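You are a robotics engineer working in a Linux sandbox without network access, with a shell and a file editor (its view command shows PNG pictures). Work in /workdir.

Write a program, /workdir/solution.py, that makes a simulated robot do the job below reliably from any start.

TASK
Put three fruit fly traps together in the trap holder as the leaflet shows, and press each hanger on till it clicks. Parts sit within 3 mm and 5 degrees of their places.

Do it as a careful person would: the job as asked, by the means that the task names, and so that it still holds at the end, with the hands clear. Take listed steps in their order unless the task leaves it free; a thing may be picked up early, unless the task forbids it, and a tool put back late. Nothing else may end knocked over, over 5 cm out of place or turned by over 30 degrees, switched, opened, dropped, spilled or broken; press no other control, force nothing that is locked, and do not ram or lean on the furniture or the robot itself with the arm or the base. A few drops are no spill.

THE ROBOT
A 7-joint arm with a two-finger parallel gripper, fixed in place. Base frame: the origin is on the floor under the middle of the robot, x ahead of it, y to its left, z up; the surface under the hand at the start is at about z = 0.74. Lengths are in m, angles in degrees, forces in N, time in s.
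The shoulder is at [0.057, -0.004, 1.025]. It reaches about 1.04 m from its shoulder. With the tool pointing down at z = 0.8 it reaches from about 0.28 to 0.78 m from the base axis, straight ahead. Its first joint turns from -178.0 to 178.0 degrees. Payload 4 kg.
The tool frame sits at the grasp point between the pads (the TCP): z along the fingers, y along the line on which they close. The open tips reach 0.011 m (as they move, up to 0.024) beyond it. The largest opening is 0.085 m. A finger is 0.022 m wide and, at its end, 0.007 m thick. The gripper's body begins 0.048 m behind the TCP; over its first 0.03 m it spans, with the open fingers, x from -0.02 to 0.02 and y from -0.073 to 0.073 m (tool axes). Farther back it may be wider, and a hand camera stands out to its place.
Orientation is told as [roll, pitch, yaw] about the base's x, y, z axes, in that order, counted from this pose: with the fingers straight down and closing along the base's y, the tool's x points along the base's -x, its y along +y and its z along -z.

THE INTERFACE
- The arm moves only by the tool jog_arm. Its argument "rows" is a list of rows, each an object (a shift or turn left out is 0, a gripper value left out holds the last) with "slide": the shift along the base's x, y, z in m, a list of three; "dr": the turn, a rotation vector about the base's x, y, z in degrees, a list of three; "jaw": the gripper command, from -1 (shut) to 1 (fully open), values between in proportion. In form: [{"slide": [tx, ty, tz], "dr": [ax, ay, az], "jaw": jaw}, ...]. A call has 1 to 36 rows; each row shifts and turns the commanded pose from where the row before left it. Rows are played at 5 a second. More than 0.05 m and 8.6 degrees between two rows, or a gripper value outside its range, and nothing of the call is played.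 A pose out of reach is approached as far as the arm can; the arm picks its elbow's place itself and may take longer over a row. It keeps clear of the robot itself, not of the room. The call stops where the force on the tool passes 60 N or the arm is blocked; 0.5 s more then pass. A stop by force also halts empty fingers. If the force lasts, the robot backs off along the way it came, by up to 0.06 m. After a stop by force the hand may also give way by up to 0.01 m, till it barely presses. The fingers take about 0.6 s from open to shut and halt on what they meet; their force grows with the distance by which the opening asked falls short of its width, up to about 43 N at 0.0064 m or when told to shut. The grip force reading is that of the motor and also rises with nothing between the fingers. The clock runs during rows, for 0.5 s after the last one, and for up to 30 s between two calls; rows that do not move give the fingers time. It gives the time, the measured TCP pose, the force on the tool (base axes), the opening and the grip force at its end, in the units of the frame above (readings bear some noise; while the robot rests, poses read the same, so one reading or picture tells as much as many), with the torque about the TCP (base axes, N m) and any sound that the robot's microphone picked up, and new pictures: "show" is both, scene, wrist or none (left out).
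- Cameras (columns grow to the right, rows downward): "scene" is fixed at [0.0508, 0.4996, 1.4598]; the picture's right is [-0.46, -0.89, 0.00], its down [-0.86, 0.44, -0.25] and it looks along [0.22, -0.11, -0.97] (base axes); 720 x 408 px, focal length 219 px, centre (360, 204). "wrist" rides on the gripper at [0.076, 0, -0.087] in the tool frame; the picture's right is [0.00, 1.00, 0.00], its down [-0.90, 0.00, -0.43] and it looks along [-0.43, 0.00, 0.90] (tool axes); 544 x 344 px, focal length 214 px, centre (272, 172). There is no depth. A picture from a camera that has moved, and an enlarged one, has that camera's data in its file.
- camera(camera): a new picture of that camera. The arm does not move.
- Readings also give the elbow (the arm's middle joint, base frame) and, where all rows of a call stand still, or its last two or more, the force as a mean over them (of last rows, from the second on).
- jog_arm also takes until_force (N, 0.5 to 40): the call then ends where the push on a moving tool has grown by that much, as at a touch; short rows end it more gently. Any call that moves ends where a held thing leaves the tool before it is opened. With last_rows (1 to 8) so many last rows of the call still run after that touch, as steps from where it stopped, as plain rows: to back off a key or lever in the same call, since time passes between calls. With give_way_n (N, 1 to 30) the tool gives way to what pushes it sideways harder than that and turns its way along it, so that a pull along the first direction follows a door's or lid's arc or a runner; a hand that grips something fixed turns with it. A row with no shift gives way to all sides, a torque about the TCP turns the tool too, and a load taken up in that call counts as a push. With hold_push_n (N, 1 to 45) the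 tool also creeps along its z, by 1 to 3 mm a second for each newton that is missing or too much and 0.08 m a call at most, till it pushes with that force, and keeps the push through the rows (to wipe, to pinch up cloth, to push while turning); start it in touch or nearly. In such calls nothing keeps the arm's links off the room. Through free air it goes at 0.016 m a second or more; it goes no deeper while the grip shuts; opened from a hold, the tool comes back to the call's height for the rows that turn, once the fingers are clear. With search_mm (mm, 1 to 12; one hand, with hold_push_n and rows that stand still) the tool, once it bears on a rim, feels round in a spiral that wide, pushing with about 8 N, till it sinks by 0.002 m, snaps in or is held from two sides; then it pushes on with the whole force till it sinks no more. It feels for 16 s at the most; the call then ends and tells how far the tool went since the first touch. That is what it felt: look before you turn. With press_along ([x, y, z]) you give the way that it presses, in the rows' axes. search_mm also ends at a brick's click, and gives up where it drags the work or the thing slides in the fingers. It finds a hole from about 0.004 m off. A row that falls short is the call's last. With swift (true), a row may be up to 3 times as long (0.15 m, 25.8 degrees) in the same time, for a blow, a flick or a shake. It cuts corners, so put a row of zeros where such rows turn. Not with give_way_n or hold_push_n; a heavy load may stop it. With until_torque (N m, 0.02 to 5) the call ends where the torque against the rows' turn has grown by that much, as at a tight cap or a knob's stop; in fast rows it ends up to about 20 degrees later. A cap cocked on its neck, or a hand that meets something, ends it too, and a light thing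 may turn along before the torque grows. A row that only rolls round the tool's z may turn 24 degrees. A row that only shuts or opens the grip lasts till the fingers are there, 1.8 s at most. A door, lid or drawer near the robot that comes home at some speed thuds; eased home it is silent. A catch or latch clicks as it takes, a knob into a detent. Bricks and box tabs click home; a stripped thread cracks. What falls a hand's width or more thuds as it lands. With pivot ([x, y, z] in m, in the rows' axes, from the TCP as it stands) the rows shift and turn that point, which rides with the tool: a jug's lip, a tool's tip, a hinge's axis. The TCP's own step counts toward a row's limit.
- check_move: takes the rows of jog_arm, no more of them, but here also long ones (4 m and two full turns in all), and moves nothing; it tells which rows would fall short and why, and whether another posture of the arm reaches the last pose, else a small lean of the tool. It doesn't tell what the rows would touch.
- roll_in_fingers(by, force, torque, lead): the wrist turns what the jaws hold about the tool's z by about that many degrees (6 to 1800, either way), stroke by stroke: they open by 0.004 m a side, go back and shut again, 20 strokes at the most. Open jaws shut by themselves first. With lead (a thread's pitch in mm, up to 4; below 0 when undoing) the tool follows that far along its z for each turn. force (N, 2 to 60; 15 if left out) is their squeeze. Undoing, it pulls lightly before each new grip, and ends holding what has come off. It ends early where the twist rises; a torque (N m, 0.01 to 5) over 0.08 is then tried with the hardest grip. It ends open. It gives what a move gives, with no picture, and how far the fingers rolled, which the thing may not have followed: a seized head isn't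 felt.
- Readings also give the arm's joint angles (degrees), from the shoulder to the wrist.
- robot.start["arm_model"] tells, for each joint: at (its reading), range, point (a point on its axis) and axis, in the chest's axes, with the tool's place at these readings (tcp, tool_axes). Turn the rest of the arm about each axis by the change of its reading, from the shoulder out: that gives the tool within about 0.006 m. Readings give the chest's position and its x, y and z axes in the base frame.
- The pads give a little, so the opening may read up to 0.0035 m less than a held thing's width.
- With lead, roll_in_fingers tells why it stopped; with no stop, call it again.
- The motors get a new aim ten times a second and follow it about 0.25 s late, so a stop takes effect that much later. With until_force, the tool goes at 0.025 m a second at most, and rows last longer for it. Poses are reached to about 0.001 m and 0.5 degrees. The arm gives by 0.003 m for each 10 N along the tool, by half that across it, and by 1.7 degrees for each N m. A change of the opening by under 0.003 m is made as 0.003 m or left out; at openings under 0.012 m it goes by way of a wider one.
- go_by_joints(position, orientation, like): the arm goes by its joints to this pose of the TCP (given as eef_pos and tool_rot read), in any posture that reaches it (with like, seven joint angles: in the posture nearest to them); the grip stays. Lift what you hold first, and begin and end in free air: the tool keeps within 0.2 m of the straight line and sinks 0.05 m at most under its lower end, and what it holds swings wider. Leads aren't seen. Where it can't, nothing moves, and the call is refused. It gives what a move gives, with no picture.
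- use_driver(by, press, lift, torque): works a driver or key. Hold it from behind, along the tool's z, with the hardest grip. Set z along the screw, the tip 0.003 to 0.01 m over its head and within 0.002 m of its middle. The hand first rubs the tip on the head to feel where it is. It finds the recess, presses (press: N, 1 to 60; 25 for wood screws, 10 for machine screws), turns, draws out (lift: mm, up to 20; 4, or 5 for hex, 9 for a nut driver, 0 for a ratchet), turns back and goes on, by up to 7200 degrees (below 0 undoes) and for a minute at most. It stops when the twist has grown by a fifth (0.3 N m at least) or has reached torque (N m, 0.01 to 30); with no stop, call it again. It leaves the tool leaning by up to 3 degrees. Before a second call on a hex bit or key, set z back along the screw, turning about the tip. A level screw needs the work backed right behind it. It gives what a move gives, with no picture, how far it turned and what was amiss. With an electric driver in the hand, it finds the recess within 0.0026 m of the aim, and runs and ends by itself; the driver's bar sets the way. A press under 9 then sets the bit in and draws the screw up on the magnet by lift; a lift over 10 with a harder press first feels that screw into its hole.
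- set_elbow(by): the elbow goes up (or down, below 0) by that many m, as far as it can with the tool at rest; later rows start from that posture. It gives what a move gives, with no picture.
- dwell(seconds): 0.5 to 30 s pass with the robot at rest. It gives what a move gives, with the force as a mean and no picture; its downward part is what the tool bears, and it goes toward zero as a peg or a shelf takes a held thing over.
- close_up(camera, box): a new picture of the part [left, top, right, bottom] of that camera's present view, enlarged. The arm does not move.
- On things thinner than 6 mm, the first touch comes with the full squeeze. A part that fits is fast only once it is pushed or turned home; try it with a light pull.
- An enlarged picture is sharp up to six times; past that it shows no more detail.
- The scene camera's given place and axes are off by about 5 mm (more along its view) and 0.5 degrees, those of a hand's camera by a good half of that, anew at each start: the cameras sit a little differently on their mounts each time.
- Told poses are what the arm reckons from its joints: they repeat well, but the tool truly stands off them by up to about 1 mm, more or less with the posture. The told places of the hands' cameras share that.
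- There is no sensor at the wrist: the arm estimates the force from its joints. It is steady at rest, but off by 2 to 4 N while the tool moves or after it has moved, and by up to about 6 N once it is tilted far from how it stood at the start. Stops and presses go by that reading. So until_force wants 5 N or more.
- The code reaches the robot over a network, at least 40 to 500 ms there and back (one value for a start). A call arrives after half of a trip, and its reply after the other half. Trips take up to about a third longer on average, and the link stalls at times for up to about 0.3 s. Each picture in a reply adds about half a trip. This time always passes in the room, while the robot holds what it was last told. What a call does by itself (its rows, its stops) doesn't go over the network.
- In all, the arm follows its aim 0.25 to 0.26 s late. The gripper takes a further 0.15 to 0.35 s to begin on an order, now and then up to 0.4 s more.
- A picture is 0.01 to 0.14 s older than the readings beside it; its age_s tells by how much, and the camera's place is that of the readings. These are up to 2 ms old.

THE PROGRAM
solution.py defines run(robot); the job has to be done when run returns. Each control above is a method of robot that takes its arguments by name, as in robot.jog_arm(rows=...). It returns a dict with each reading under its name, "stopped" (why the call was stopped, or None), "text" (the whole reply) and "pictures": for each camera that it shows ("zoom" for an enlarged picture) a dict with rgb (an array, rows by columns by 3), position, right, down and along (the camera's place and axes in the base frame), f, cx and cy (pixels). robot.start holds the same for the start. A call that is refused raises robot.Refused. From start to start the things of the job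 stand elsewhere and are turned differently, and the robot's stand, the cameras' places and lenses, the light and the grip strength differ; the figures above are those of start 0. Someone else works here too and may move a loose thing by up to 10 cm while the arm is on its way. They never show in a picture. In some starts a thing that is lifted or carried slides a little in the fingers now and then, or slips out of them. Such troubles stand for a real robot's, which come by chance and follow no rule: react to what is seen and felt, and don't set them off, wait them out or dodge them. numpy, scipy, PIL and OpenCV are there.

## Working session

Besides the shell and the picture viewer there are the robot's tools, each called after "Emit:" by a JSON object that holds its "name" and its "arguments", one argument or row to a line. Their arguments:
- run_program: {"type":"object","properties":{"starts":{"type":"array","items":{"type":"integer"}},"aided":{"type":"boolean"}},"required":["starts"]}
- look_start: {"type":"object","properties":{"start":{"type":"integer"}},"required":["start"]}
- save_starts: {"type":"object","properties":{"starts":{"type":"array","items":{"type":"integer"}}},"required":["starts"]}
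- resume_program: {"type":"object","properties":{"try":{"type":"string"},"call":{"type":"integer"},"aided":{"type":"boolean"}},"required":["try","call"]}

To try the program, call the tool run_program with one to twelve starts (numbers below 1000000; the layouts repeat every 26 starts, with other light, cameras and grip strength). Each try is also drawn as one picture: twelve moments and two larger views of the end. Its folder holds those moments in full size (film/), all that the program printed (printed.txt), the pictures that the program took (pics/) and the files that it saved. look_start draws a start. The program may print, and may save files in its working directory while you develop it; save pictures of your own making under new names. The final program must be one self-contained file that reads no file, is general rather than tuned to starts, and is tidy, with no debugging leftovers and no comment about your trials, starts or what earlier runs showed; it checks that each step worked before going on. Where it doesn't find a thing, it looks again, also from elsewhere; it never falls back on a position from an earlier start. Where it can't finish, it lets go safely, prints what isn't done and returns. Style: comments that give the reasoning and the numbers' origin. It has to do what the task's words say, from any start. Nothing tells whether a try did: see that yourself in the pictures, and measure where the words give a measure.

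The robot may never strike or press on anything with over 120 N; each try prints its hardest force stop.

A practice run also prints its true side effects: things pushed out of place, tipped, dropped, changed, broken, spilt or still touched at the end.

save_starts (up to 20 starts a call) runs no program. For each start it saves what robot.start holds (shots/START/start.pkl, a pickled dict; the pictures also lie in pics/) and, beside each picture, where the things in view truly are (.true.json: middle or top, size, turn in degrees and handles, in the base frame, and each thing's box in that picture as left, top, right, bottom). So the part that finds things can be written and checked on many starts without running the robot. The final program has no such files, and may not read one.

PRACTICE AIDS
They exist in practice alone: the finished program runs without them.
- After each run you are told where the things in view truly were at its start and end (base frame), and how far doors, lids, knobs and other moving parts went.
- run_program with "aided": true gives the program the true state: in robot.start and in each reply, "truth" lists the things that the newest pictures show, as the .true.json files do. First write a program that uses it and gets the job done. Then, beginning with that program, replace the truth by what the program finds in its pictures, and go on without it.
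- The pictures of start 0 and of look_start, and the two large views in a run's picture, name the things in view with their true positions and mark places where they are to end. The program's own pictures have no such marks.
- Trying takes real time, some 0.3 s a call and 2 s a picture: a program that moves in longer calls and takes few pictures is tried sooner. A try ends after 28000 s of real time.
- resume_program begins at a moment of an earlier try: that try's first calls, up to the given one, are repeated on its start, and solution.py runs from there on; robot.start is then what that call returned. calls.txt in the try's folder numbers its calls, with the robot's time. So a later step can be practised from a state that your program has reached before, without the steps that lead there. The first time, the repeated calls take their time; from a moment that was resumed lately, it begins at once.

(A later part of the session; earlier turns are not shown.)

```bash
cd /workdir && cat src/a_*.py src/b_*.py
```

```text
"""Put three fruit fly traps together in the trap holder.

The leaflet's order is: the three bowls into the rings, then onto each bowl's
stem a lure cage (open side up), a lure plug, a dome and last a hanger, whose
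eye lies along the holder and which is pressed on till it clicks.

Everything is found with the wrist camera, by fitting the outlines of the
parts to the edges in its pictures.  Lengths are in m and angles in degrees
unless a name or comment says otherwise.
"""
import collections
import contextlib
import functools
import itertools
import math
import re
from dataclasses import dataclass, replace

import cv2
import numpy as np
from scipy.optimize import least_squares
from scipy.spatial import ConvexHull, cKDTree
from scipy.spatial.transform import Rotation

MM = 1e-3
UP = np.array([0.0, 0.0, 1.0])
FLAT = np.eye(3)[:2]            # the two level directions
TABLE = 0.74                    # height of the table top, from the task


class Failure(Exception):
    """A step that could not be done."""


class Mishap(Exception):
    """Something went otherwise than planned; after a fresh look the step can be tried anew."""


# ---------------------------------------------------------------- geometry

def unit(v):
    return v / np.maximum(np.linalg.norm(v, axis=-1, keepdims=True), 1e-12)


def turn(axis, angle):
    """Rotation matrix about 'x', 'y' or 'z'."""
    i, j = {'x': (1, 2), 'y': (2, 0), 'z': (0, 1)}[axis]
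    matrix, cos, sin = np.eye(3), math.cos(math.radians(angle)), math.sin(math.radians(angle))
    matrix[i, i], matrix[i, j], matrix[j, i], matrix[j, j] = cos, -sin, sin, cos
    return matrix


def rotvec(vector):
    """Rotation matrix of a rotation vector in radians."""
    return Rotation.from_rotvec(vector).as_matrix()


def wrap(angle, period=360.0):
    return (angle + period / 2) % period - period / 2


def bearing(v):
    return math.degrees(math.atan2(v[1], v[0]))


def level(angle):
    """Level unit vector with this bearing."""
    return turn('z', angle)[:, 0]


def apart(a, b):
    """Distance of two points seen from above."""
    return math.hypot(a[0] - b[0], a[1] - b[1])


def at_height(point, z):
    return np.array([point[0], point[1], z])


def lattice(directions, reach, step):
    """Shifts of up to reach along each of the directions."""
    ticks = np.arange(-int(reach / step), int(reach / step) + 1) * step
    return np.array(list(itertools.product(ticks, repeat=len(directions)))) @ np.array(directions)


@dataclass(frozen=True)
class Frame:
    """A rigid placement: an origin, and axes as the columns of a matrix."""
    origin: np.ndarray
    axes: np.ndarray

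    def out(self, points):
        return np.asarray(points) @ self.axes.T + self.origin

    def into(self, points):
        return (np.asarray(points) - self.origin) @ self.axes

    def __matmul__(self, other):
        return Frame(self.out(other.origin), self.axes @ other.axes)

    def inverse(self):
        return Frame(-self.origin @ self.axes, self.axes.T)

    def shifted(self, by):
        return Frame(self.origin + by, self.axes)

    def turned(self, rotation, pivot):
        return Frame(pivot + rotation @ (self.origin - pivot), rotation @ self.axes)

    @property
    def axis(self):
        return self.axes[:, 2]

    @property
    def tilt(self):
        return float(np.degrees(np.arccos(np.clip(self.axes[2, 2], -1, 1))))


ORIGIN = Frame(np.zeros(3), np.eye(3))


@dataclass(frozen=True)
class Pose:
    """A pose of the hand.

    heading: bearing of the camera's side of the hand (the tool's x);
    lean:    the fingers point toward the heading by this much;
    roll:    the fingers point to the left of the heading by this much.
    """
    tcp: np.ndarray
    heading: float
    lean: float = 0.0
    roll: float = 0.0

    def frame(self):
        axes = turn('z', self.heading) @ turn('x', self.roll) @ turn('y', -self.lean)
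        return Frame(self.tcp, axes * [1, -1, -1])

    @staticmethod
    def of(frame):
        x, y, z = frame.axes.T
        return Pose(frame.origin, bearing(y) + 90, bearing([-z[2], x[2]]), -math.degrees(math.asin(y[2])))

    def shifted(self, by):
        return replace(self, tcp=self.tcp + by)

    def backed(self, by):
        """The pose drawn back along the fingers."""
        return self.shifted(-by * self.frame.axis)


# ---------------------------------------------------------------- the parts

class Shape:
    """A turned part.  Its own frame has the origin in the middle of its foot, z up.

    profile: (radius, height) corners in mm, round the section, outside first;
    hidden:  corners that show no edge worth fitting;
    bulk:    (radius, from, to) cylinders in mm that enclose it, for clearances;
    band:    (width, from, to) in mm of the straight stretch by which it is gripped;
    tilts:   the tilts of its axis at which it can rest on a table;
    clear:   its far edges show through it.
    """
    GRID = 5000                 # cells a metre of the section's bitmap

    def __init__(self, name, profile, bulk, band=(0, 0, 0), tilts=(), hidden=(), clear=False):
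        self.name, self.hidden, self.clear = name, hidden, clear
        self.width, *self.band = np.array(band) * MM
        self.profile = np.array(profile, float) * MM
        self.bulk = np.array(bulk, float) * MM
        self.radius, self.height = self.bulk[:, 0].max(), self.bulk[:, 2].max()
        radii, lows, highs = self.bulk.T
        self.middle = np.average((lows + highs) / 2, weights=radii ** 2 * (highs - lows)) * UP
        # For each way to rest, the tilt and the height of the foot's middle above the table.
        self.rests = [(tilt, (self.profile @ level(tilt - 90)[:2]).max()) for tilt in tilts]
        size = (self.profile.max(axis=0) * self.GRID).astype(int) + 4
        section = np.zeros(size[::-1], np.uint8)
        corners = np.round((self.profile * self.GRID + [0, 1]) * 16).astype(np.int32)
        cv2.fillPoly(section, [corners], 1, shift=4)
        self.section = cv2.erode(section, np.ones((3, 3), np.uint8)) > 0

    def surface(self):
        """Points on it, so close together that no finger fits between them."""
        rings = [point for a, b in zip(self.profile, self.profile[1:])
                 for point in np.linspace(a, b, int(np.linalg.norm(b - a) / (11 * MM)) + 1, endpoint=False)]
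        return np.concatenate([self.circle(r, z, 8 * MM)[0] for r, z in rings + [self.profile[-1]] if r > 0])

    @staticmethod
    def circle(radius, height, spacing):
        a = np.linspace(0, 2 * np.pi, max(12, int(2 * np.pi * radius / spacing)), endpoint=False)
        cos, sin = np.cos(a), np.sin(a)
        return np.c_[radius * cos, radius * sin, height + 0 * a], np.c_[-sin, cos, 0 * a]

    def contours(self, eye, spacing):
        """(points, tangents) of the corner circles and of the walls' outlines."""
        lines = [self.circle(r, z, spacing) for i, (r, z) in enumerate(self.profile)
                 if r > 0 and i not in self.hidden]
        for (r0, z0), (r1, z1) in zip(self.profile, self.profile[1:]):
            if r0 == 0 or z1 - z0 < 3 * MM:
                continue
            grazing = (r0 + (eye[2] - z0) * (r1 - r0) / (z1 - z0)) / max(np.hypot(*eye[:2]), 1e-6)
            if abs(grazing) >= 1:
                continue
            count = int((z1 - z0) / spacing) + 1
            for side in (-1, 1):
                outward = level(bearing(eye) + side * np.degrees(np.arccos(grazing)))
                run = outward * (r1 - r0) + UP * (z1 - z0)
                points = outward * r0 + UP * z0 + (np.arange(count)[:, None] + 0.5) / count * run
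                lines.append((points, np.tile(unit(run), (count, 1))))
        return lines

    def edges(self, eye, spacing=1.5 * MM):
        """Points and tangents of the edges that can be seen from eye (own frame)."""
        points, tangents = (np.concatenate(column) for column in zip(*self.contours(eye, spacing)))
        if self.clear:
            return points, tangents
        steps = np.r_[np.arange(0.8, 10, 0.7), np.arange(10, 2.2 * self.radius / MM, 1.5)] * MM
        rays = points[:, None] + steps[None, :, None] * unit(eye - points)[:, None]
        rows = np.clip(np.round(rays[..., 2] * self.GRID + 1).astype(int), 0, self.section.shape[0] - 1)
        columns = np.minimum(np.round(np.hypot(rays[..., 0], rays[..., 1]) * self.GRID).astype(int),
                             self.section.shape[1] - 1)
        seen = ~self.section[rows, columns].any(axis=1)
        return points[seen], tangents[seen]

    def convex_pieces(self):
        """Point sets whose convex hulls together make up the part's silhouette."""
        top = int(np.argmax(self.profile[:, 1]))
        rings = [self.circle(r, z, 5 * MM)[0] for r, z in self.profile[:top + 1]]
        return [np.r_[a, b] for a, b in zip(rings, rings[1:])]

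    def distance(self, points):
        """Distance of points (own frame) from the enclosing cylinders."""
        across, along = np.hypot(points[..., 0], points[..., 1]), points[..., 2]
        return np.min([np.hypot(np.maximum(across - r, 0), np.maximum(np.maximum(low - along, along - high), 0))
                       for r, low, high in self.bulk], axis=0)


class HangerShape(Shape):
    """The hanger's cap with its eye, a wire ring in the part's xz plane."""
    EYE_HEIGHT, EYE_RADIUS, WIRE = 26 * MM, 7 * MM, 2.2 * MM

    def surface(self):
        """With the eye turned any way."""
        eye = [self.circle(r * MM, z * MM, 8 * MM)[0] for r, z in ((9, 26), (6, 33), (2, 35))]
        return np.concatenate([super().surface] + eye)

    def wire(self, spacing):
        ring, along = self.circle(self.EYE_RADIUS, 0, spacing)
        return ring[:, [0, 2, 1]] + self.EYE_HEIGHT * UP, along[:, [0, 2, 1]]

    def contours(self, eye, spacing):
        middle, along = self.wire(spacing)
        across = unit(np.cross(along, eye - middle))
        points = np.r_[middle + self.WIRE * across, middle - self.WIRE * across]
        # Seen nearly edge on, one half of the ring hides the other's outline.
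        sight = unit(eye - points)
        gaps = np.linalg.norm(np.cross(self.wire(0.5 * MM)[0][None] - points[:, None], sight[:, None]), axis=2)
        free = gaps.min(axis=1) > 0.9 * self.WIRE
        return super().contours(eye, spacing) + [(points[free], np.r_[along, along][free])]

    def convex_pieces(self):
        middle, _ = self.wire(3 * MM)
        ball = unit(np.array([v for v in itertools.product((-1, 0, 1), repeat=3) if any(v)])) * self.WIRE
        return super().convex_pieces() + [np.r_[a + ball, b + ball] for a, b in zip(middle, np.roll(middle, 1, 0))]


# Profiles measured in enlarged wrist pictures, to about 0.3 mm.
BOWL = Shape('bowl', [(0, 0), (29.3, 0), (30, 11), (39, 36), (45.5, 36), (45.5, 48), (43.7, 48), (41.7, 46),
                      (41.7, 39), (36.5, 39), (27, 4), (15, 4), (9, 46), (5, 46), (5, 127), (3.5, 129), (0, 129)],
             bulk=[(33, 0, 20), (45.5, 20, 48), (5, 48, 129)], band=(10, 95, 127), tilts=(0, 66.5),
             hidden=(2, 3, 6))
CAGE = Shape('cage', [(5.7, 0), (21, 0), (21, 23), (19, 23), (17.7, 21.7), (17.7, 4), (5.7, 4)],
             bulk=[(21, 0, 23)], band=(42, 0, 23), tilts=(0, 90, 180))
PLUG = Shape('plug', [(6.1, 0), (15, 0), (16.5, 1.5), (16.5, 30.5), (15, 32), (7.8, 32), (6.1, 30.5)],
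             bulk=[(16.5, 0, 32)], band=(33, 1, 31), tilts=(0, 90))
DOME = Shape('dome', [(41, 0), (41, 42.5), (33, 54), (12.5, 61.5), (12.5, 79), (5.8, 79)],
             bulk=[(41, 0, 46), (35, 46, 54), (25, 54, 61), (12.5, 61, 79)], band=(25, 62, 79),
             tilts=(0, 90, 127), hidden=(2,), clear=True)
HANGER = HangerShape('hanger', [(5.5, 0), (11.5, 0), (11.5, 16), (9.2, 18), (0, 18), (0, 12), (5.5, 12)],
                     bulk=[(11.5, 0, 18), (9, 18, 35)], band=(23, 0, 16), tilts=(0, 90))
# A ring of the holder, with heights above the table; only its flat top is fitted.
RING = Shape('ring', [(39, 21), (39, 23), (33.9, 23)], bulk=[(39, 0, 23)], hidden=(0,), clear=True)
# The top 30 mm of a bowl's stem, in the bowl's frame.
STEM = Shape('stem', [(5, 99), (5, 127), (3.5, 129), (0, 129), (0, 99)], bulk=[(5, 99, 129)], hidden=(0,))
RING_PITCH = 0.125
BOARD = np.array([0.175, 0.048, 0.012])     # half length, half width, thickness
# The leaflet is an A3 sheet on a stand, leaning back.
LEAFLET_HALF_WIDTH, LEAFLET_HEIGHT, LEAFLET_LEAN = 0.21, 0.265, 25.0

ORDER = (BOWL, CAGE, PLUG, DOME, HANGER)    # the leaflet's steps 2 to 6
# Height of each part's foot above the bowl's foot in the finished trap: the cage
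# sits on the cone, the plug on the cage's floor, the dome on the bowl's ledge
# and the hanger on the dome's neck.
SEAT = {BOWL: 0.0, CAGE: 46 * MM, PLUG: 50 * MM, DOME: 39 * MM, HANGER: 118 * MM}
# The stem's top meets the palm, or the cage's rim the tips, unless these two are gripped by their
# top 8 mm only.  So they are gripped deeper and left to slide down the stem by this much at most.
SLIDE = {CAGE: 5 * MM, PLUG: 5 * MM}
# A hanger is stood up from this high, so that the corners of the slanting pads can cover most of its short cap.
STAND_GAP = {HANGER: 4 * MM}


# ---------------------------------------------------------------- the hand

FULL_OPENING = 0.085
BOXES_IN_VIEW = 11              # the fingers' boxes and the palm come before the camera


def tip_reach(opening):
    """How far the tips stand beyond the TCP: they swing on 57 mm links (11 mm open, 24 mm shut)."""
    return np.sqrt(0.0572 ** 2 - (opening / 2 - 0.0055) ** 2) - 0.0326


@functools.lru_cache(maxsize=64)
def hand_boxes(opening):
    """The hand as (low, high) boxes in the tool frame, from its data and a side view."""
    tip, pad = tip_reach(opening), opening / 2
    finger = [((-0.011, pad, tip - 0.008), (0.011, pad + 0.008, tip)),
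              ((-0.011, pad, tip - 0.038), (0.011, pad + 0.014, tip - 0.008)),
              ((-0.016, pad, tip - 0.046), (0.016, pad + 0.018, tip - 0.038)),
              ((-0.020, max(pad - 0.005, 0.004), tip - 0.070), (0.020, pad + 0.036, tip - 0.046)),
              ((-0.020, 0.0, -0.105), (0.020, 0.071, tip - 0.070))]
    mirrored = [((a[0], -b[1], a[2]), (b[0], -a[1], b[2])) for a, b in finger]
    body = [((-0.020, -0.030, -0.105), (0.020, 0.030, -0.048)),     # palm
            ((-0.038, -0.038, -0.20), (0.038, 0.038, -0.105)),      # the gripper's motor
            ((-0.050, -0.050, -0.36), (0.050, 0.050, -0.20)),       # wrist
            ((0.062, -0.014, -0.120), (0.097, 0.014, -0.086)),      # camera
            ((-0.055, -0.018, -0.124), (-0.03, 0.018, -0.086)),     # block opposite the camera
            ((0.03, -0.048, -0.172), (0.078, 0.048, -0.138))]       # sensor bar behind the camera
    return np.array(finger + mirrored + body)
```

```bash
cd /workdir && cat src/c_*.py src/d_*.py
```

```text
# ---------------------------------------------------------------- pictures

# The wrist camera on the tool, as told; its true mount is calibrated at each start.
CAMERA = Frame(np.array([0.0763, 0.0, -0.0867]), turn('y', -25.5) @ turn('z', 90))
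WRIST_SIZE = np.array([544, 344])


class View:
    """A picture with its camera.  For the wrist camera, opening says where the fingers are."""

    def __init__(self, picture, opening=None, mount=None):
        self.rgb = np.asarray(picture['rgb'], np.uint8)
        self.size = np.array(self.rgb.shape[1::-1])
        self.f = picture['f']
        self.centre = np.array([picture['cx'], picture['cy']]) - 0.5    # pixel centres are whole numbers
        u, _, vt = np.linalg.svd(np.array([picture['right'], picture['down'], picture['along']]).T)
        self.told = Frame(np.array(picture['position'], float), u @ vt)
        self.tool = self.told @ CAMERA.inverse()
        self.opening = opening
        self.remount(np.zeros(6) if mount is None else mount)
        # On a logarithmic scale an edge is as strong in shade as in light.
        self.log = cv2.GaussianBlur(np.log(self.rgb.astype(np.float32) + 12), (0, 0), 0.8)
        self._tensors = {}

    def remount(self, mount):
        """mount: the camera's true shift (m) and turn (rad) in its own axes."""
        self.camera = self.told @ Frame(mount[:3], rotvec(mount[3:]))

    def project(self, points):
        local = self.camera.into(points)
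        return self.centre + self.f * local[..., :2] / np.maximum(local[..., 2:], 1e-3)

    def on_level(self, pixel, z):
        """Where a pixel's ray meets the height z."""
        ray = self.camera.axes @ np.r_[(np.asarray(pixel) - self.centre) / self.f, 1]
        return self.camera.origin + ray * (z - self.camera.origin[2]) / min(ray[2], -1e-3)

    def scale(self, point):
        """Pixels a metre at this point."""
        return self.f / max(self.camera.into(point)[2], 0.02)

    def shows(self, points):
        """Which points lie in the picture and not behind the hand."""
        pixels = self.project(points)
        seen = ((pixels > 2) & (pixels < self.size - 3)).all(axis=-1) & (self.camera.into(points)[..., 2] > 0.02)
        if self.opening is not None:
            eye = self.tool.into(self.camera.origin)
            rays = self.tool.into(points) - eye
            rays[np.abs(rays) < 1e-9] = 1e-9
            for low, high in hand_boxes(self.opening)[:BOXES_IN_VIEW]:
                a, b = (low - 0.5 * MM - eye) / rays, (high + 0.5 * MM - eye) / rays
                enter, leave = np.minimum(a, b).max(axis=-1), np.maximum(a, b).min(axis=-1)
                seen &= ~((enter < leave) & (enter < 1) & (leave > 0))
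        return seen

    def hand_mask(self):
        mask = np.zeros(self.size[::-1], np.uint8)
        if self.opening is not None:
            for low, high in hand_boxes(self.opening)[:BOXES_IN_VIEW]:
                self.paint(mask, self.tool.out(list(itertools.product(*zip(low - MM, high + MM)))))
        return mask > 0

    def paint(self, mask, points):
        """Fills the outline of a convex body."""
        pixels = np.clip(self.project(points), -5000, 5000)
        cv2.fillConvexPoly(mask, cv2.convexHull(np.round(pixels * 16).astype(np.int32)), 1, shift=4)

    def silhouette(self, shape, frame):
        mask = np.zeros(self.size[::-1], np.uint8)
        for piece in shape.convex_pieces():
            self.paint(mask, frame.out(piece))
        return mask > 0

    @staticmethod
    def sample(image, pixels):
        """Reads an image at an array of pixels with two leading dimensions."""
        return cv2.remap(image, pixels.astype(np.float32), None, cv2.INTER_LINEAR,
                         borderMode=cv2.BORDER_REPLICATE)

    def tensor(self, blur):
        """The colour gradient's (xx, xy, yy) products, spread over blur pixels."""
        blur = max(0.5, round(blur * 2) / 2)
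        if blur not in self._tensors:
            gx, gy = (cv2.Sobel(self.log, cv2.CV_32F, *d, ksize=1) for d in ((1, 0), (0, 1)))
            products = np.dstack([(gx * gx).sum(2), (gx * gy).sum(2), (gy * gy).sum(2)])
            self._tensors[blur] = cv2.GaussianBlur(products, (0, 0), blur) * max(1.0, blur)
        return self._tensors[blur]

    def edges_of(self, shape, frame, spacing=1.5 * MM):
        """The edges of a part that this picture shows: points (own frame), normals (picture)."""
        points, tangents = shape.edges(frame.into(self.camera.origin), spacing)
        seen = self.shows(frame.out(points))
        points, tangents = points[seen], tangents[seen]
        along = unit(self.project(frame.out(points + 0.1 * MM * tangents)) - self.project(frame.out(points)))
        return points, along[:, ::-1] * [1, -1]

    def match(self, pixels, normals, reach):
        """The offset along each normal of the nearest clear edge, and its strength (0 for none)."""
        steps = np.arange(-reach - 1, reach + 1.01, 0.5)
        lines = pixels[:, None] + steps[None, :, None] * normals[:, None]
        sideways = (normals[:, ::-1] * [1, -1])[:, None]
        values = sum(self.sample(self.log, lines + k * sideways) for k in (-1.5, 0, 1.5)) / 3
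        slope = np.linalg.norm(values[:, 2:] - values[:, :-2], axis=2)
        before, here, after, steps = slope[:, :-2], slope[:, 1:-1], slope[:, 2:], steps[2:-2]
        peak = (here > before) & (here >= after) & (here > 0.02)        # grain stays under 0.02
        merit = peak * here / (here + 0.05) * np.exp(-2 * (steps / reach) ** 2)
        best = np.arange(len(pixels)), merit.argmax(axis=1)
        a, b, c = before[best], here[best], after[best]
        offset = steps[best[1]] + 0.25 * (a - c) / np.minimum(a - 2 * b + c, -1e-6)
        return np.where(peak[best], offset, 0), peak[best] * b / (b + 0.03)


def scan(view, shape, frame, shifts, tolerance):
    """How well a part's edges lie on the picture's edges (0 to 1), for each shift of the part."""
    points, normals = view.edges_of(shape, frame, max(2 * MM, shape.radius / 10, 3 * tolerance))
    if len(points) < 20:
        return np.zeros(len(shifts))
    pixels = view.project(frame.out(points)[None] + shifts[:, None])
    xx, xy, yy = np.moveaxis(view.sample(view.tensor(tolerance * view.scale(frame.origin)), pixels), 2, 0)
    nx, ny = normals.T
    across = np.maximum(xx * nx * nx + 2 * xy * nx * ny + yy * ny * ny, 0)
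    excess = np.maximum(np.sqrt(across) - np.sqrt(np.maximum(xx + yy - across, 0)), 0)
    return (excess / (excess + 0.06)).mean(axis=1)


def search(views, shape, frames, shifts, step):
    """Each frame at the best of the shifts (step apart), the best frames first."""
    scores = np.array([sum(scan(view, shape, frame, shifts, 0.5 * step) for view in views) for frame in frames])
    return [frames[i].shifted(shifts[scores[i].argmax()]) for i in np.argsort(-scores.max(axis=1))]


def refine(views, shape, frame, basis, freedom, reaches=(2.5, 1.8, 1.2, 1.0, 0.8, 0.8)):
    """Fits a part to the edges; returns its frame and the share of its edges that were found.

    freedom: how far it may shift along (mm) and turn about (degrees) the columns of basis;
    reaches: how far off an edge may be in each round, in mm.
    """
    sigma = np.r_[np.array(freedom[:3]) * MM, np.radians(freedom[3:])]
    pivot = frame.out(shape.middle)

    def moved(x):
        return frame.turned(rotvec(basis @ (x * sigma)[3:]), pivot).shifted(basis @ (x * sigma)[:3])

    def observe(view, x, reach):
        """For each edge point: offset, strength, pixels a mm, and how the offset changes with x."""
        points, normals = view.edges_of(shape, moved(x))
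        if not len(points):
            return np.zeros((0, 9))
        pixels, scale = view.project(moved(x).out(points)), view.scale(pivot) * MM
        slopes = [((view.project(moved(x + 0.01 * e).out(points)) - pixels) * normals).sum(1) * 100 for e in np.eye(6)]
        return np.column_stack([*view.match(pixels, normals, max(1.5, reach * scale)), [scale] * len(points), *slopes])

    x, found = np.zeros(6), 0.0
    for reach in reaches:
        table = np.concatenate([observe(view, x, reach) for view in views])
        if len(table) < 20:
            return frame, 0.0
        (offset, strength, scale), slopes = table[:, :3].T, table[:, 3:]
        spread = np.maximum(0.5, 0.3 * reach * scale)
        change = np.zeros(6)
        for _ in range(4):
            # Neighbouring points share their errors, so ten count as one against the prior.
            weight = 0.1 * strength / (spread ** 2 + (offset - slopes @ change) ** 2)
            change = np.linalg.solve(slopes.T @ (weight[:, None] * slopes) + np.eye(6),
                                     slopes.T @ (weight * offset) - x)
        x = x + change
        found = float(np.mean((strength > 0) & (np.abs(offset - slopes @ change) < np.maximum(0.7, 0.4 * scale))))
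    return moved(x), found

# ---------------------------------------------------------------- finding things

def ring_frames(holder):
    return [holder @ Frame(np.array([k * RING_PITCH, 0, 0]), np.eye(3)) for k in (-1, 0, 1)]


def find_holder(view):
    """The holder's frame (x along it, y away from the robot) in a wide picture, or None.

    In a plan view it is three dark rings in a row, each round a warm-coloured middle.
    """
    cell = 0.003
    grid = np.stack(np.meshgrid(np.arange(-0.9, 0.9, cell), np.arange(-0.9, 0.9, cell), TABLE + 0.02), -1)[:, :, 0]
    plan = view.sample(np.log(view.rgb.astype(np.float32) + 12), view.project(grid))
    red, warmth = plan[..., 0], plan[..., 0] - plan[..., 2]
    ticks = np.arange(-14, 15) * cell
    radius, angle = np.hypot(*np.meshgrid(ticks, ticks)), np.arctan2(*np.meshgrid(ticks, ticks))

    def mean(image, region):
        return cv2.filter2D(image, -1, (region / region.sum()).astype(np.float32))

    band, sector = np.abs(radius - 0.0355) < 0.003, np.floor(angle / (np.pi / 4)) % 8
    lightest = np.max([mean(red, band & (sector == k)) for k in range(8)], axis=0)
    ring = np.minimum(mean(red, radius < 0.02) - lightest, 2 * mean(warmth, radius < 0.02))
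    ring = cv2.dilate(ring * view.shows(grid), np.ones((3, 3), np.uint8))
    best, holder = 0.15, None       # the wood is about twice as light as the rings: 0.7
    for heading in range(0, 180, 2):
        dx, dy = np.round(level(heading)[:2] * RING_PITCH / cell).astype(int)
        row = np.minimum(ring, np.minimum(np.roll(ring, (dy, dx), (0, 1)), np.roll(ring, (-dy, -dx), (0, 1))))
        if row.max() > best:
            best, middle = row.max(), at_height(grid.reshape(-1, 3)[row.argmax()], TABLE)
            holder = Frame(middle, turn('z', heading if level(heading + 90) @ middle > 0 else heading + 180))
    return holder


def calibrate(views, holder):
    """The camera's mount and the holder's frame from views of the rings at several headings.

    A mount error turns with the hand and the holder does not, which tells the two
    apart.  Returns the mount, the holder and the share of the rings' edges found.
    """
    tops = [RING.circle(r, z, 3 * MM) for r, z in RING.profile[1:]]
    points = np.concatenate([ring.out(p) for ring in ring_frames(ORIGIN) for p, _ in tops])
    tangents = np.concatenate([t for _ in range(3) for _, t in tops])
    # The told mount is good to about 3 mm and 0.3 degrees; the holder is free.
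    sigma = np.r_[[3 * MM] * 3, [np.radians(0.3)] * 3, 0.05, 0.05, 0.2]

    def placed(x):
        for view in views:
            view.remount((x * sigma)[:6])
        dx, dy, angle = (x * sigma)[6:]
        return Frame(holder.origin + [dx, dy, 0], rotvec(angle * UP) @ holder.axes)

    def misfit(x, matches):
        world = placed(x).out(points)
        return np.concatenate([x] + [((view.project(world[keep]) - target) * normals).sum(1)
                                     for view, (keep, target, normals) in zip(views, matches)])

    # First each ring is found in each view by itself, then all edges are fitted together.
    own = [[refine([view], RING, search([view], RING, [ring], lattice(FLAT, 0.02, MM), MM)[0], np.eye(3),
                   (5, 5, 2, 0, 0, 0))[0] for ring in ring_frames(holder)] for view in views]
    world = [np.concatenate([ring.out(p) for ring in rings for p, _ in tops]) for rings in own]
    x, found = np.zeros(9), 0.0
    for softness in (4.0, 1.0, 0.5):
        matches, shares = [], []
        for view, spots in zip(views, world):
            pixels = view.project(spots)
            normals = unit(view.project(spots + 0.1 * MM * tangents @ holder.axes.T) - pixels)[:, ::-1] * [1, -1]
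            offset, strength = view.match(pixels, normals, 2)
            seen = view.shows(spots)
            keep = seen & (strength > 0)
            matches.append((keep, (pixels + offset[:, None] * normals)[keep], normals[keep]))
            shares.append(np.sum(keep & (np.abs(offset) < 0.8)) / max(seen.sum(), 1))
        x = least_squares(misfit, x, args=(matches,), loss='cauchy', f_scale=softness).x
        world, found = [placed(x).out(points)] * len(views), float(np.mean(shares))
    return (x * sigma)[:6], placed(x), found


def plan_grid(holder, z, cell):
    """Points at the height z over the work area: 0.7 m to either side of the holder."""
    u, v = np.meshgrid(np.arange(-0.7, 0.7, cell), np.arange(-0.4, 0.4, cell))
    return holder.out(np.dstack([u, v, 0 * u + z - TABLE]))


def plan_view(views, images, grid):
    """The mean of the views' images on a grid of points, and where any view shows it."""
    total, weight = 0.0, 0.0
    for view, image in zip(views, images):
        seen = view.shows(grid) * np.abs(unit(grid - view.camera.origin)[..., 2]) ** 4
        total, weight = total + seen * view.sample(image, view.project(grid)), weight + seen
    return (total / np.maximum(weight, 1e-6)).astype(np.float32), weight > 0


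def table_tint(views, holder):
    """The table's colour (logarithmic), against which all colours are judged."""
    grid = plan_grid(holder, TABLE, 0.01)
    local = holder.into(grid)
    near = (np.abs(local[..., 0]) < 0.4) & (np.abs(local[..., 1] + 0.03) < 0.18)
    colours = np.concatenate([view.sample(view.log, view.project(grid))[near & view.shows(grid)] for view in views])
    return np.median(colours - colours.mean(axis=1, keepdims=True), axis=0)


def ramp(value, low, high):
    return np.clip((value - low) / (high - low), 0, 1).astype(np.float32)


def find_table(views, tint, holder):
    """The table top's outline as lines (nx, ny, c): nx x + ny y + c is negative inside."""
    grid = plan_grid(holder, TABLE, 0.005)
    local = holder.into(grid)
    near = (np.abs(local[..., 0]) < 0.4) & (np.abs(local[..., 1] + 0.03) < 0.18)
    images = []
    for view in views:
        r, g, b = np.moveaxis(cv2.GaussianBlur(view.log, (0, 0), 1.5) - tint, 2, 0)
        sample = view.sample(g.astype(np.float32), view.project(grid))[near & view.shows(grid)]
        usual = np.median(sample if len(sample) > 50 else g)
        # Floor and wall are warmer by 0.15 or more; the robot's stand is far darker.
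        images.append((1 - ramp(np.abs(r - b), 0.05, 0.11)) * ramp(g - usual, -0.8, -0.5))
    alike, _ = plan_view(views, images, grid)
    top = cv2.morphologyEx((alike > 0.6).astype(np.uint8), cv2.MORPH_OPEN, np.ones((7, 7), np.uint8))
    _, labels = cv2.connectedComponents(top)
    counts = np.bincount(labels[near & (labels > 0)], minlength=2)
    pieces = np.isin(labels, np.flatnonzero(counts > 200))
    if not pieces.any():
        raise Failure('the table top was not recognised')
    return ConvexHull(grid[pieces][:, :2]).equations


def inside(outline, points):
    """How far points lie inside an outline."""
    return -(np.asarray(points)[..., :2] @ outline[:, :2].T + outline[:, 2]).max(axis=-1)


def evidence(view, shape, tint):
    """For each pixel, how much it looks like this kind of part (0 to 1).

    The limits lie midway between the parts' colours and the holder's wood.
    """
    r, g, b = np.moveaxis(view.log - tint, 2, 0)
    colours = {BOWL: ramp(np.minimum(r, g) - b, 0.6, 1.0),
               CAGE: ramp(g - np.maximum(r, b), 0.1, 0.3),
               PLUG: ramp(r - np.maximum(g, b), 0.45, 0.7)}
    if shape in colours:
        return colours[shape]
    # The hanger is darker, and the dome lighter, than the 12 cm of table round it.
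    light = np.maximum(np.maximum(r, g), b).astype(np.float32)
    middle = view.on_level(view.size / 2, TABLE)
    shrink = max(1.0, 0.12 * view.scale(middle) / 31)
    small = cv2.resize(light, None, fx=1 / shrink, fy=1 / shrink, interpolation=cv2.INTER_AREA)
    ground = cv2.medianBlur(np.clip(small * 40, 0, 255).astype(np.uint8), 31).astype(np.float32) / 40
    contrast = light - cv2.resize(ground, tuple(view.size.tolist()))
    plain = (1 - np.max(list(colours.values()), axis=0)) * (1 - ramp(r - b, 0.35, 0.55))
    return plain * (ramp(-contrast, 0.15, 0.45) if shape is HANGER else ramp(contrast, 0.0, 0.15))


def peaks(image, grid, spacing, least, most):
    """The strongest places of a plan view, at least spacing apart."""
    image, places = image.copy(), []
    while len(places) < most and image.max() > least:
        place = grid.reshape(-1, 3)[image.argmax()]
        image[np.linalg.norm(grid - place, axis=2) < spacing] = -1
        places.append(place)
    return places


def likely_places(views, colours, shape, holder, allowed):
    """Where the pictures show a patch of the part's colour and size, strongest first."""
    cell = 0.003
    grid = plan_grid(holder, TABLE + min(shape.height / 2, 0.035), cell)
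    image = plan_view(views, colours, grid)[0] * allowed(grid)
    size = shape.radius / cell
    patch = cv2.GaussianBlur(image, (0, 0), 0.6 * size) - cv2.GaussianBlur(image, (0, 0), 1.5 * size)
    return peaks(patch, grid, 1.7 * shape.radius, 0.03 if shape is DOME else 0.08, 10)


def spins(shape, step):
    """The turns about its own axis in which a part looks different."""
    return range(0, 180, step) if shape is HANGER else (0,)


def resting_frame(shape, place, rest, heading, spin=0):
    """The frame of a part that rests in this way with its middle over place."""
    tilt, height = rest
    axes = turn('z', heading) @ turn('y', tilt) @ turn('z', spin)
    return Frame(at_height(place - axes @ shape.middle, TABLE + height), axes)


def agreement(view, shape, frame, colour):
    """How well the part's silhouette covers its colour in the picture (0 to 1)."""
    within, free = view.silhouette(shape, frame), ~view.hand_mask()
    width = 2 * max(1, int(0.2 * shape.radius * view.scale(frame.origin))) + 1
    around = (cv2.dilate(within.astype(np.uint8), np.ones((width, width), np.uint8)) > 0) & ~within
    if (within & free).sum() < 20 or (around & free).sum() < 10:
        return 0.0
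    return float(max(0.0, colour[within & free].mean() - 0.7 * colour[around & free].mean()))


def judge(views, colours, shape, frame, found):
    """The frame with the quality of its fit (0 to 1), from edges found, their sharpness and the colour."""
    edges = found * np.mean([scan(view, shape, frame, np.zeros((1, 3)), 0.3 * MM) for view in views])
    if shape.clear:     # it has no colour, but mutes what is behind it: a bowl's chroma falls from 1.1 to 0.15
        chroma = np.concatenate([np.ptp(view.log[view.silhouette(shape, frame)], axis=1) for view in views] + [[1]])
        return frame, float(np.sqrt(edges) * (1 - ramp(chroma, 0.3, 0.6).mean()))
    match = np.mean([agreement(view, shape, frame, colour) for view, colour in zip(views, colours)])
    return frame, float(np.cbrt(edges * match))


def best_of(fits):
    return max(fits, key=lambda fit: fit[1])


def recognise(view, colour, shape, place, rest):
    """The best frame of a part that rests near place in this way, and the quality of the fit."""
    step = max(1.5 * MM, shape.radius / 16)
    shifts = lattice(FLAT, max(0.01, 0.4 * shape.radius), step)
    spin = 25 if shape is HANGER else 0
    if rest[0] % 180 == 0:
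        frames = [resting_frame(shape, place, rest, 0, angle) for angle in spins(shape, 15)]
        frame = search([view], shape, frames, shifts, step)[0]
        return judge([view], [colour], shape, *refine([view], shape, frame, np.eye(3), (5, 5, 0.4, 0, 0, spin)))
    fits = []
    # A lying part looks much alike end for end, so each quarter of the headings gets its own fit.
    for headings in np.arange(0, 360, 5 if shape is BOWL else 15).reshape(4, -1):
        frames = [resting_frame(shape, place, rest, *angles) for angles in itertools.product(headings, spins(shape, 45))]
        frame = search([view], shape, frames, shifts, step)[0]
        ahead = level(bearing(frame.axis))
        freedom = 5, 5, 0.4, spin, 0 if rest[0] == 90 else 1.5, 12
        fits.append(judge([view], [colour], shape, *refine([view], shape, frame, np.c_[ahead, np.cross(UP, ahead), UP], freedom)))
    return best_of(fits)


def locate(views, colours, shape, place):
    """Fits of a part that lies anyhow within 5 cm of place and 13 cm of the table, from several views."""
    step = shape.radius / 7
    across, up = np.arange(-0.05, 0.05, step), np.arange(0.5 * shape.radius, 0.13, step)
    middles = np.stack(np.meshgrid(across, across, up), -1).reshape(-1, len(up), 3) + at_height(place, TABLE)
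    merit = np.zeros(middles.shape[:2])
    if not shape.clear:     # its middle is where all views show its colour
        merit = sum(view.sample(cv2.GaussianBlur(colour, (0, 0), 0.5 * shape.radius * view.scale(place)),
                                view.project(middles)) for view, colour in zip(views, colours))
    middles = middles.reshape(-1, 3)[np.argsort(-merit.ravel())[:None if shape.clear else 1000]]
    centre = middles.mean(axis=0)
    turns = [turn('z', heading) @ turn('y', tilt) @ turn('z', spin) for tilt in range(0, 181, 15)
             for heading in np.linspace(0, 360, int(23 * math.sin(math.radians(tilt))) + 1, endpoint=False)
             for spin in spins(shape, 60)]
    frames = search(views, shape, [Frame(centre - axes @ shape.middle, axes) for axes in turns], middles - centre, step)
    fits = []
    for frame in frames[:10]:
        near = [frame.turned(rotvec(np.radians(tip)), frame.out(shape.middle)) for tip in lattice(frame.axes.T[:2], 10, 5)]
        frame = search(views, shape, near, lattice(np.eye(3), step, step / 2), step / 2)[0]
        freedom = 3, 3, 3, 8, 8, 30 if shape is HANGER else 0
        fits.append(judge(views, colours, shape, *refine(views, shape, frame, frame.axes, freedom)))
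    return fits


def find_leaflet(views, tint, holder):
    """The frame of the leaflet's front foot (y to its back): where warm paper begins behind the holder."""
    cell = 0.005
    grid = plan_grid(holder, TABLE + 0.015, cell)
    paper, _ = plan_view(views, [ramp((view.log - tint) @ [1, 0, -1], 0.06, 0.16) for view in views], grid)
    behind = holder.into(grid)[..., 1] > BOARD[1] + 0.03
    u, v = np.meshgrid(np.arange(-55, 56) * cell, np.arange(-20, 21) * cell)
    best, leaflet = 0.4, None
    for angle in range(-14, 15):
        along, back, _ = np.moveaxis(np.dstack([u, v, 0 * u]) @ turn('z', angle), 2, 0)
        face = (np.abs(along) < LEAFLET_HALF_WIDTH) & (back > 0.005) & (back < 0.035)
        front = (np.abs(along) < LEAFLET_HALF_WIDTH) & (back < 0) & (back > -0.025)
        ends = (np.abs(np.abs(along) - LEAFLET_HALF_WIDTH - 0.025) < 0.015) & (np.abs(back - 0.015) < 0.015)
        kernel = face / face.sum() - 0.7 * front / front.sum() - 0.3 * ends / ends.sum()
        score = cv2.filter2D(paper, -1, kernel.astype(np.float32)) * behind
        if score.max() > best:
            best = score.max()
            leaflet = Frame(at_height(grid.reshape(-1, 3)[score.argmax()], TABLE), turn('z', angle) @ holder.axes)
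    return leaflet
```

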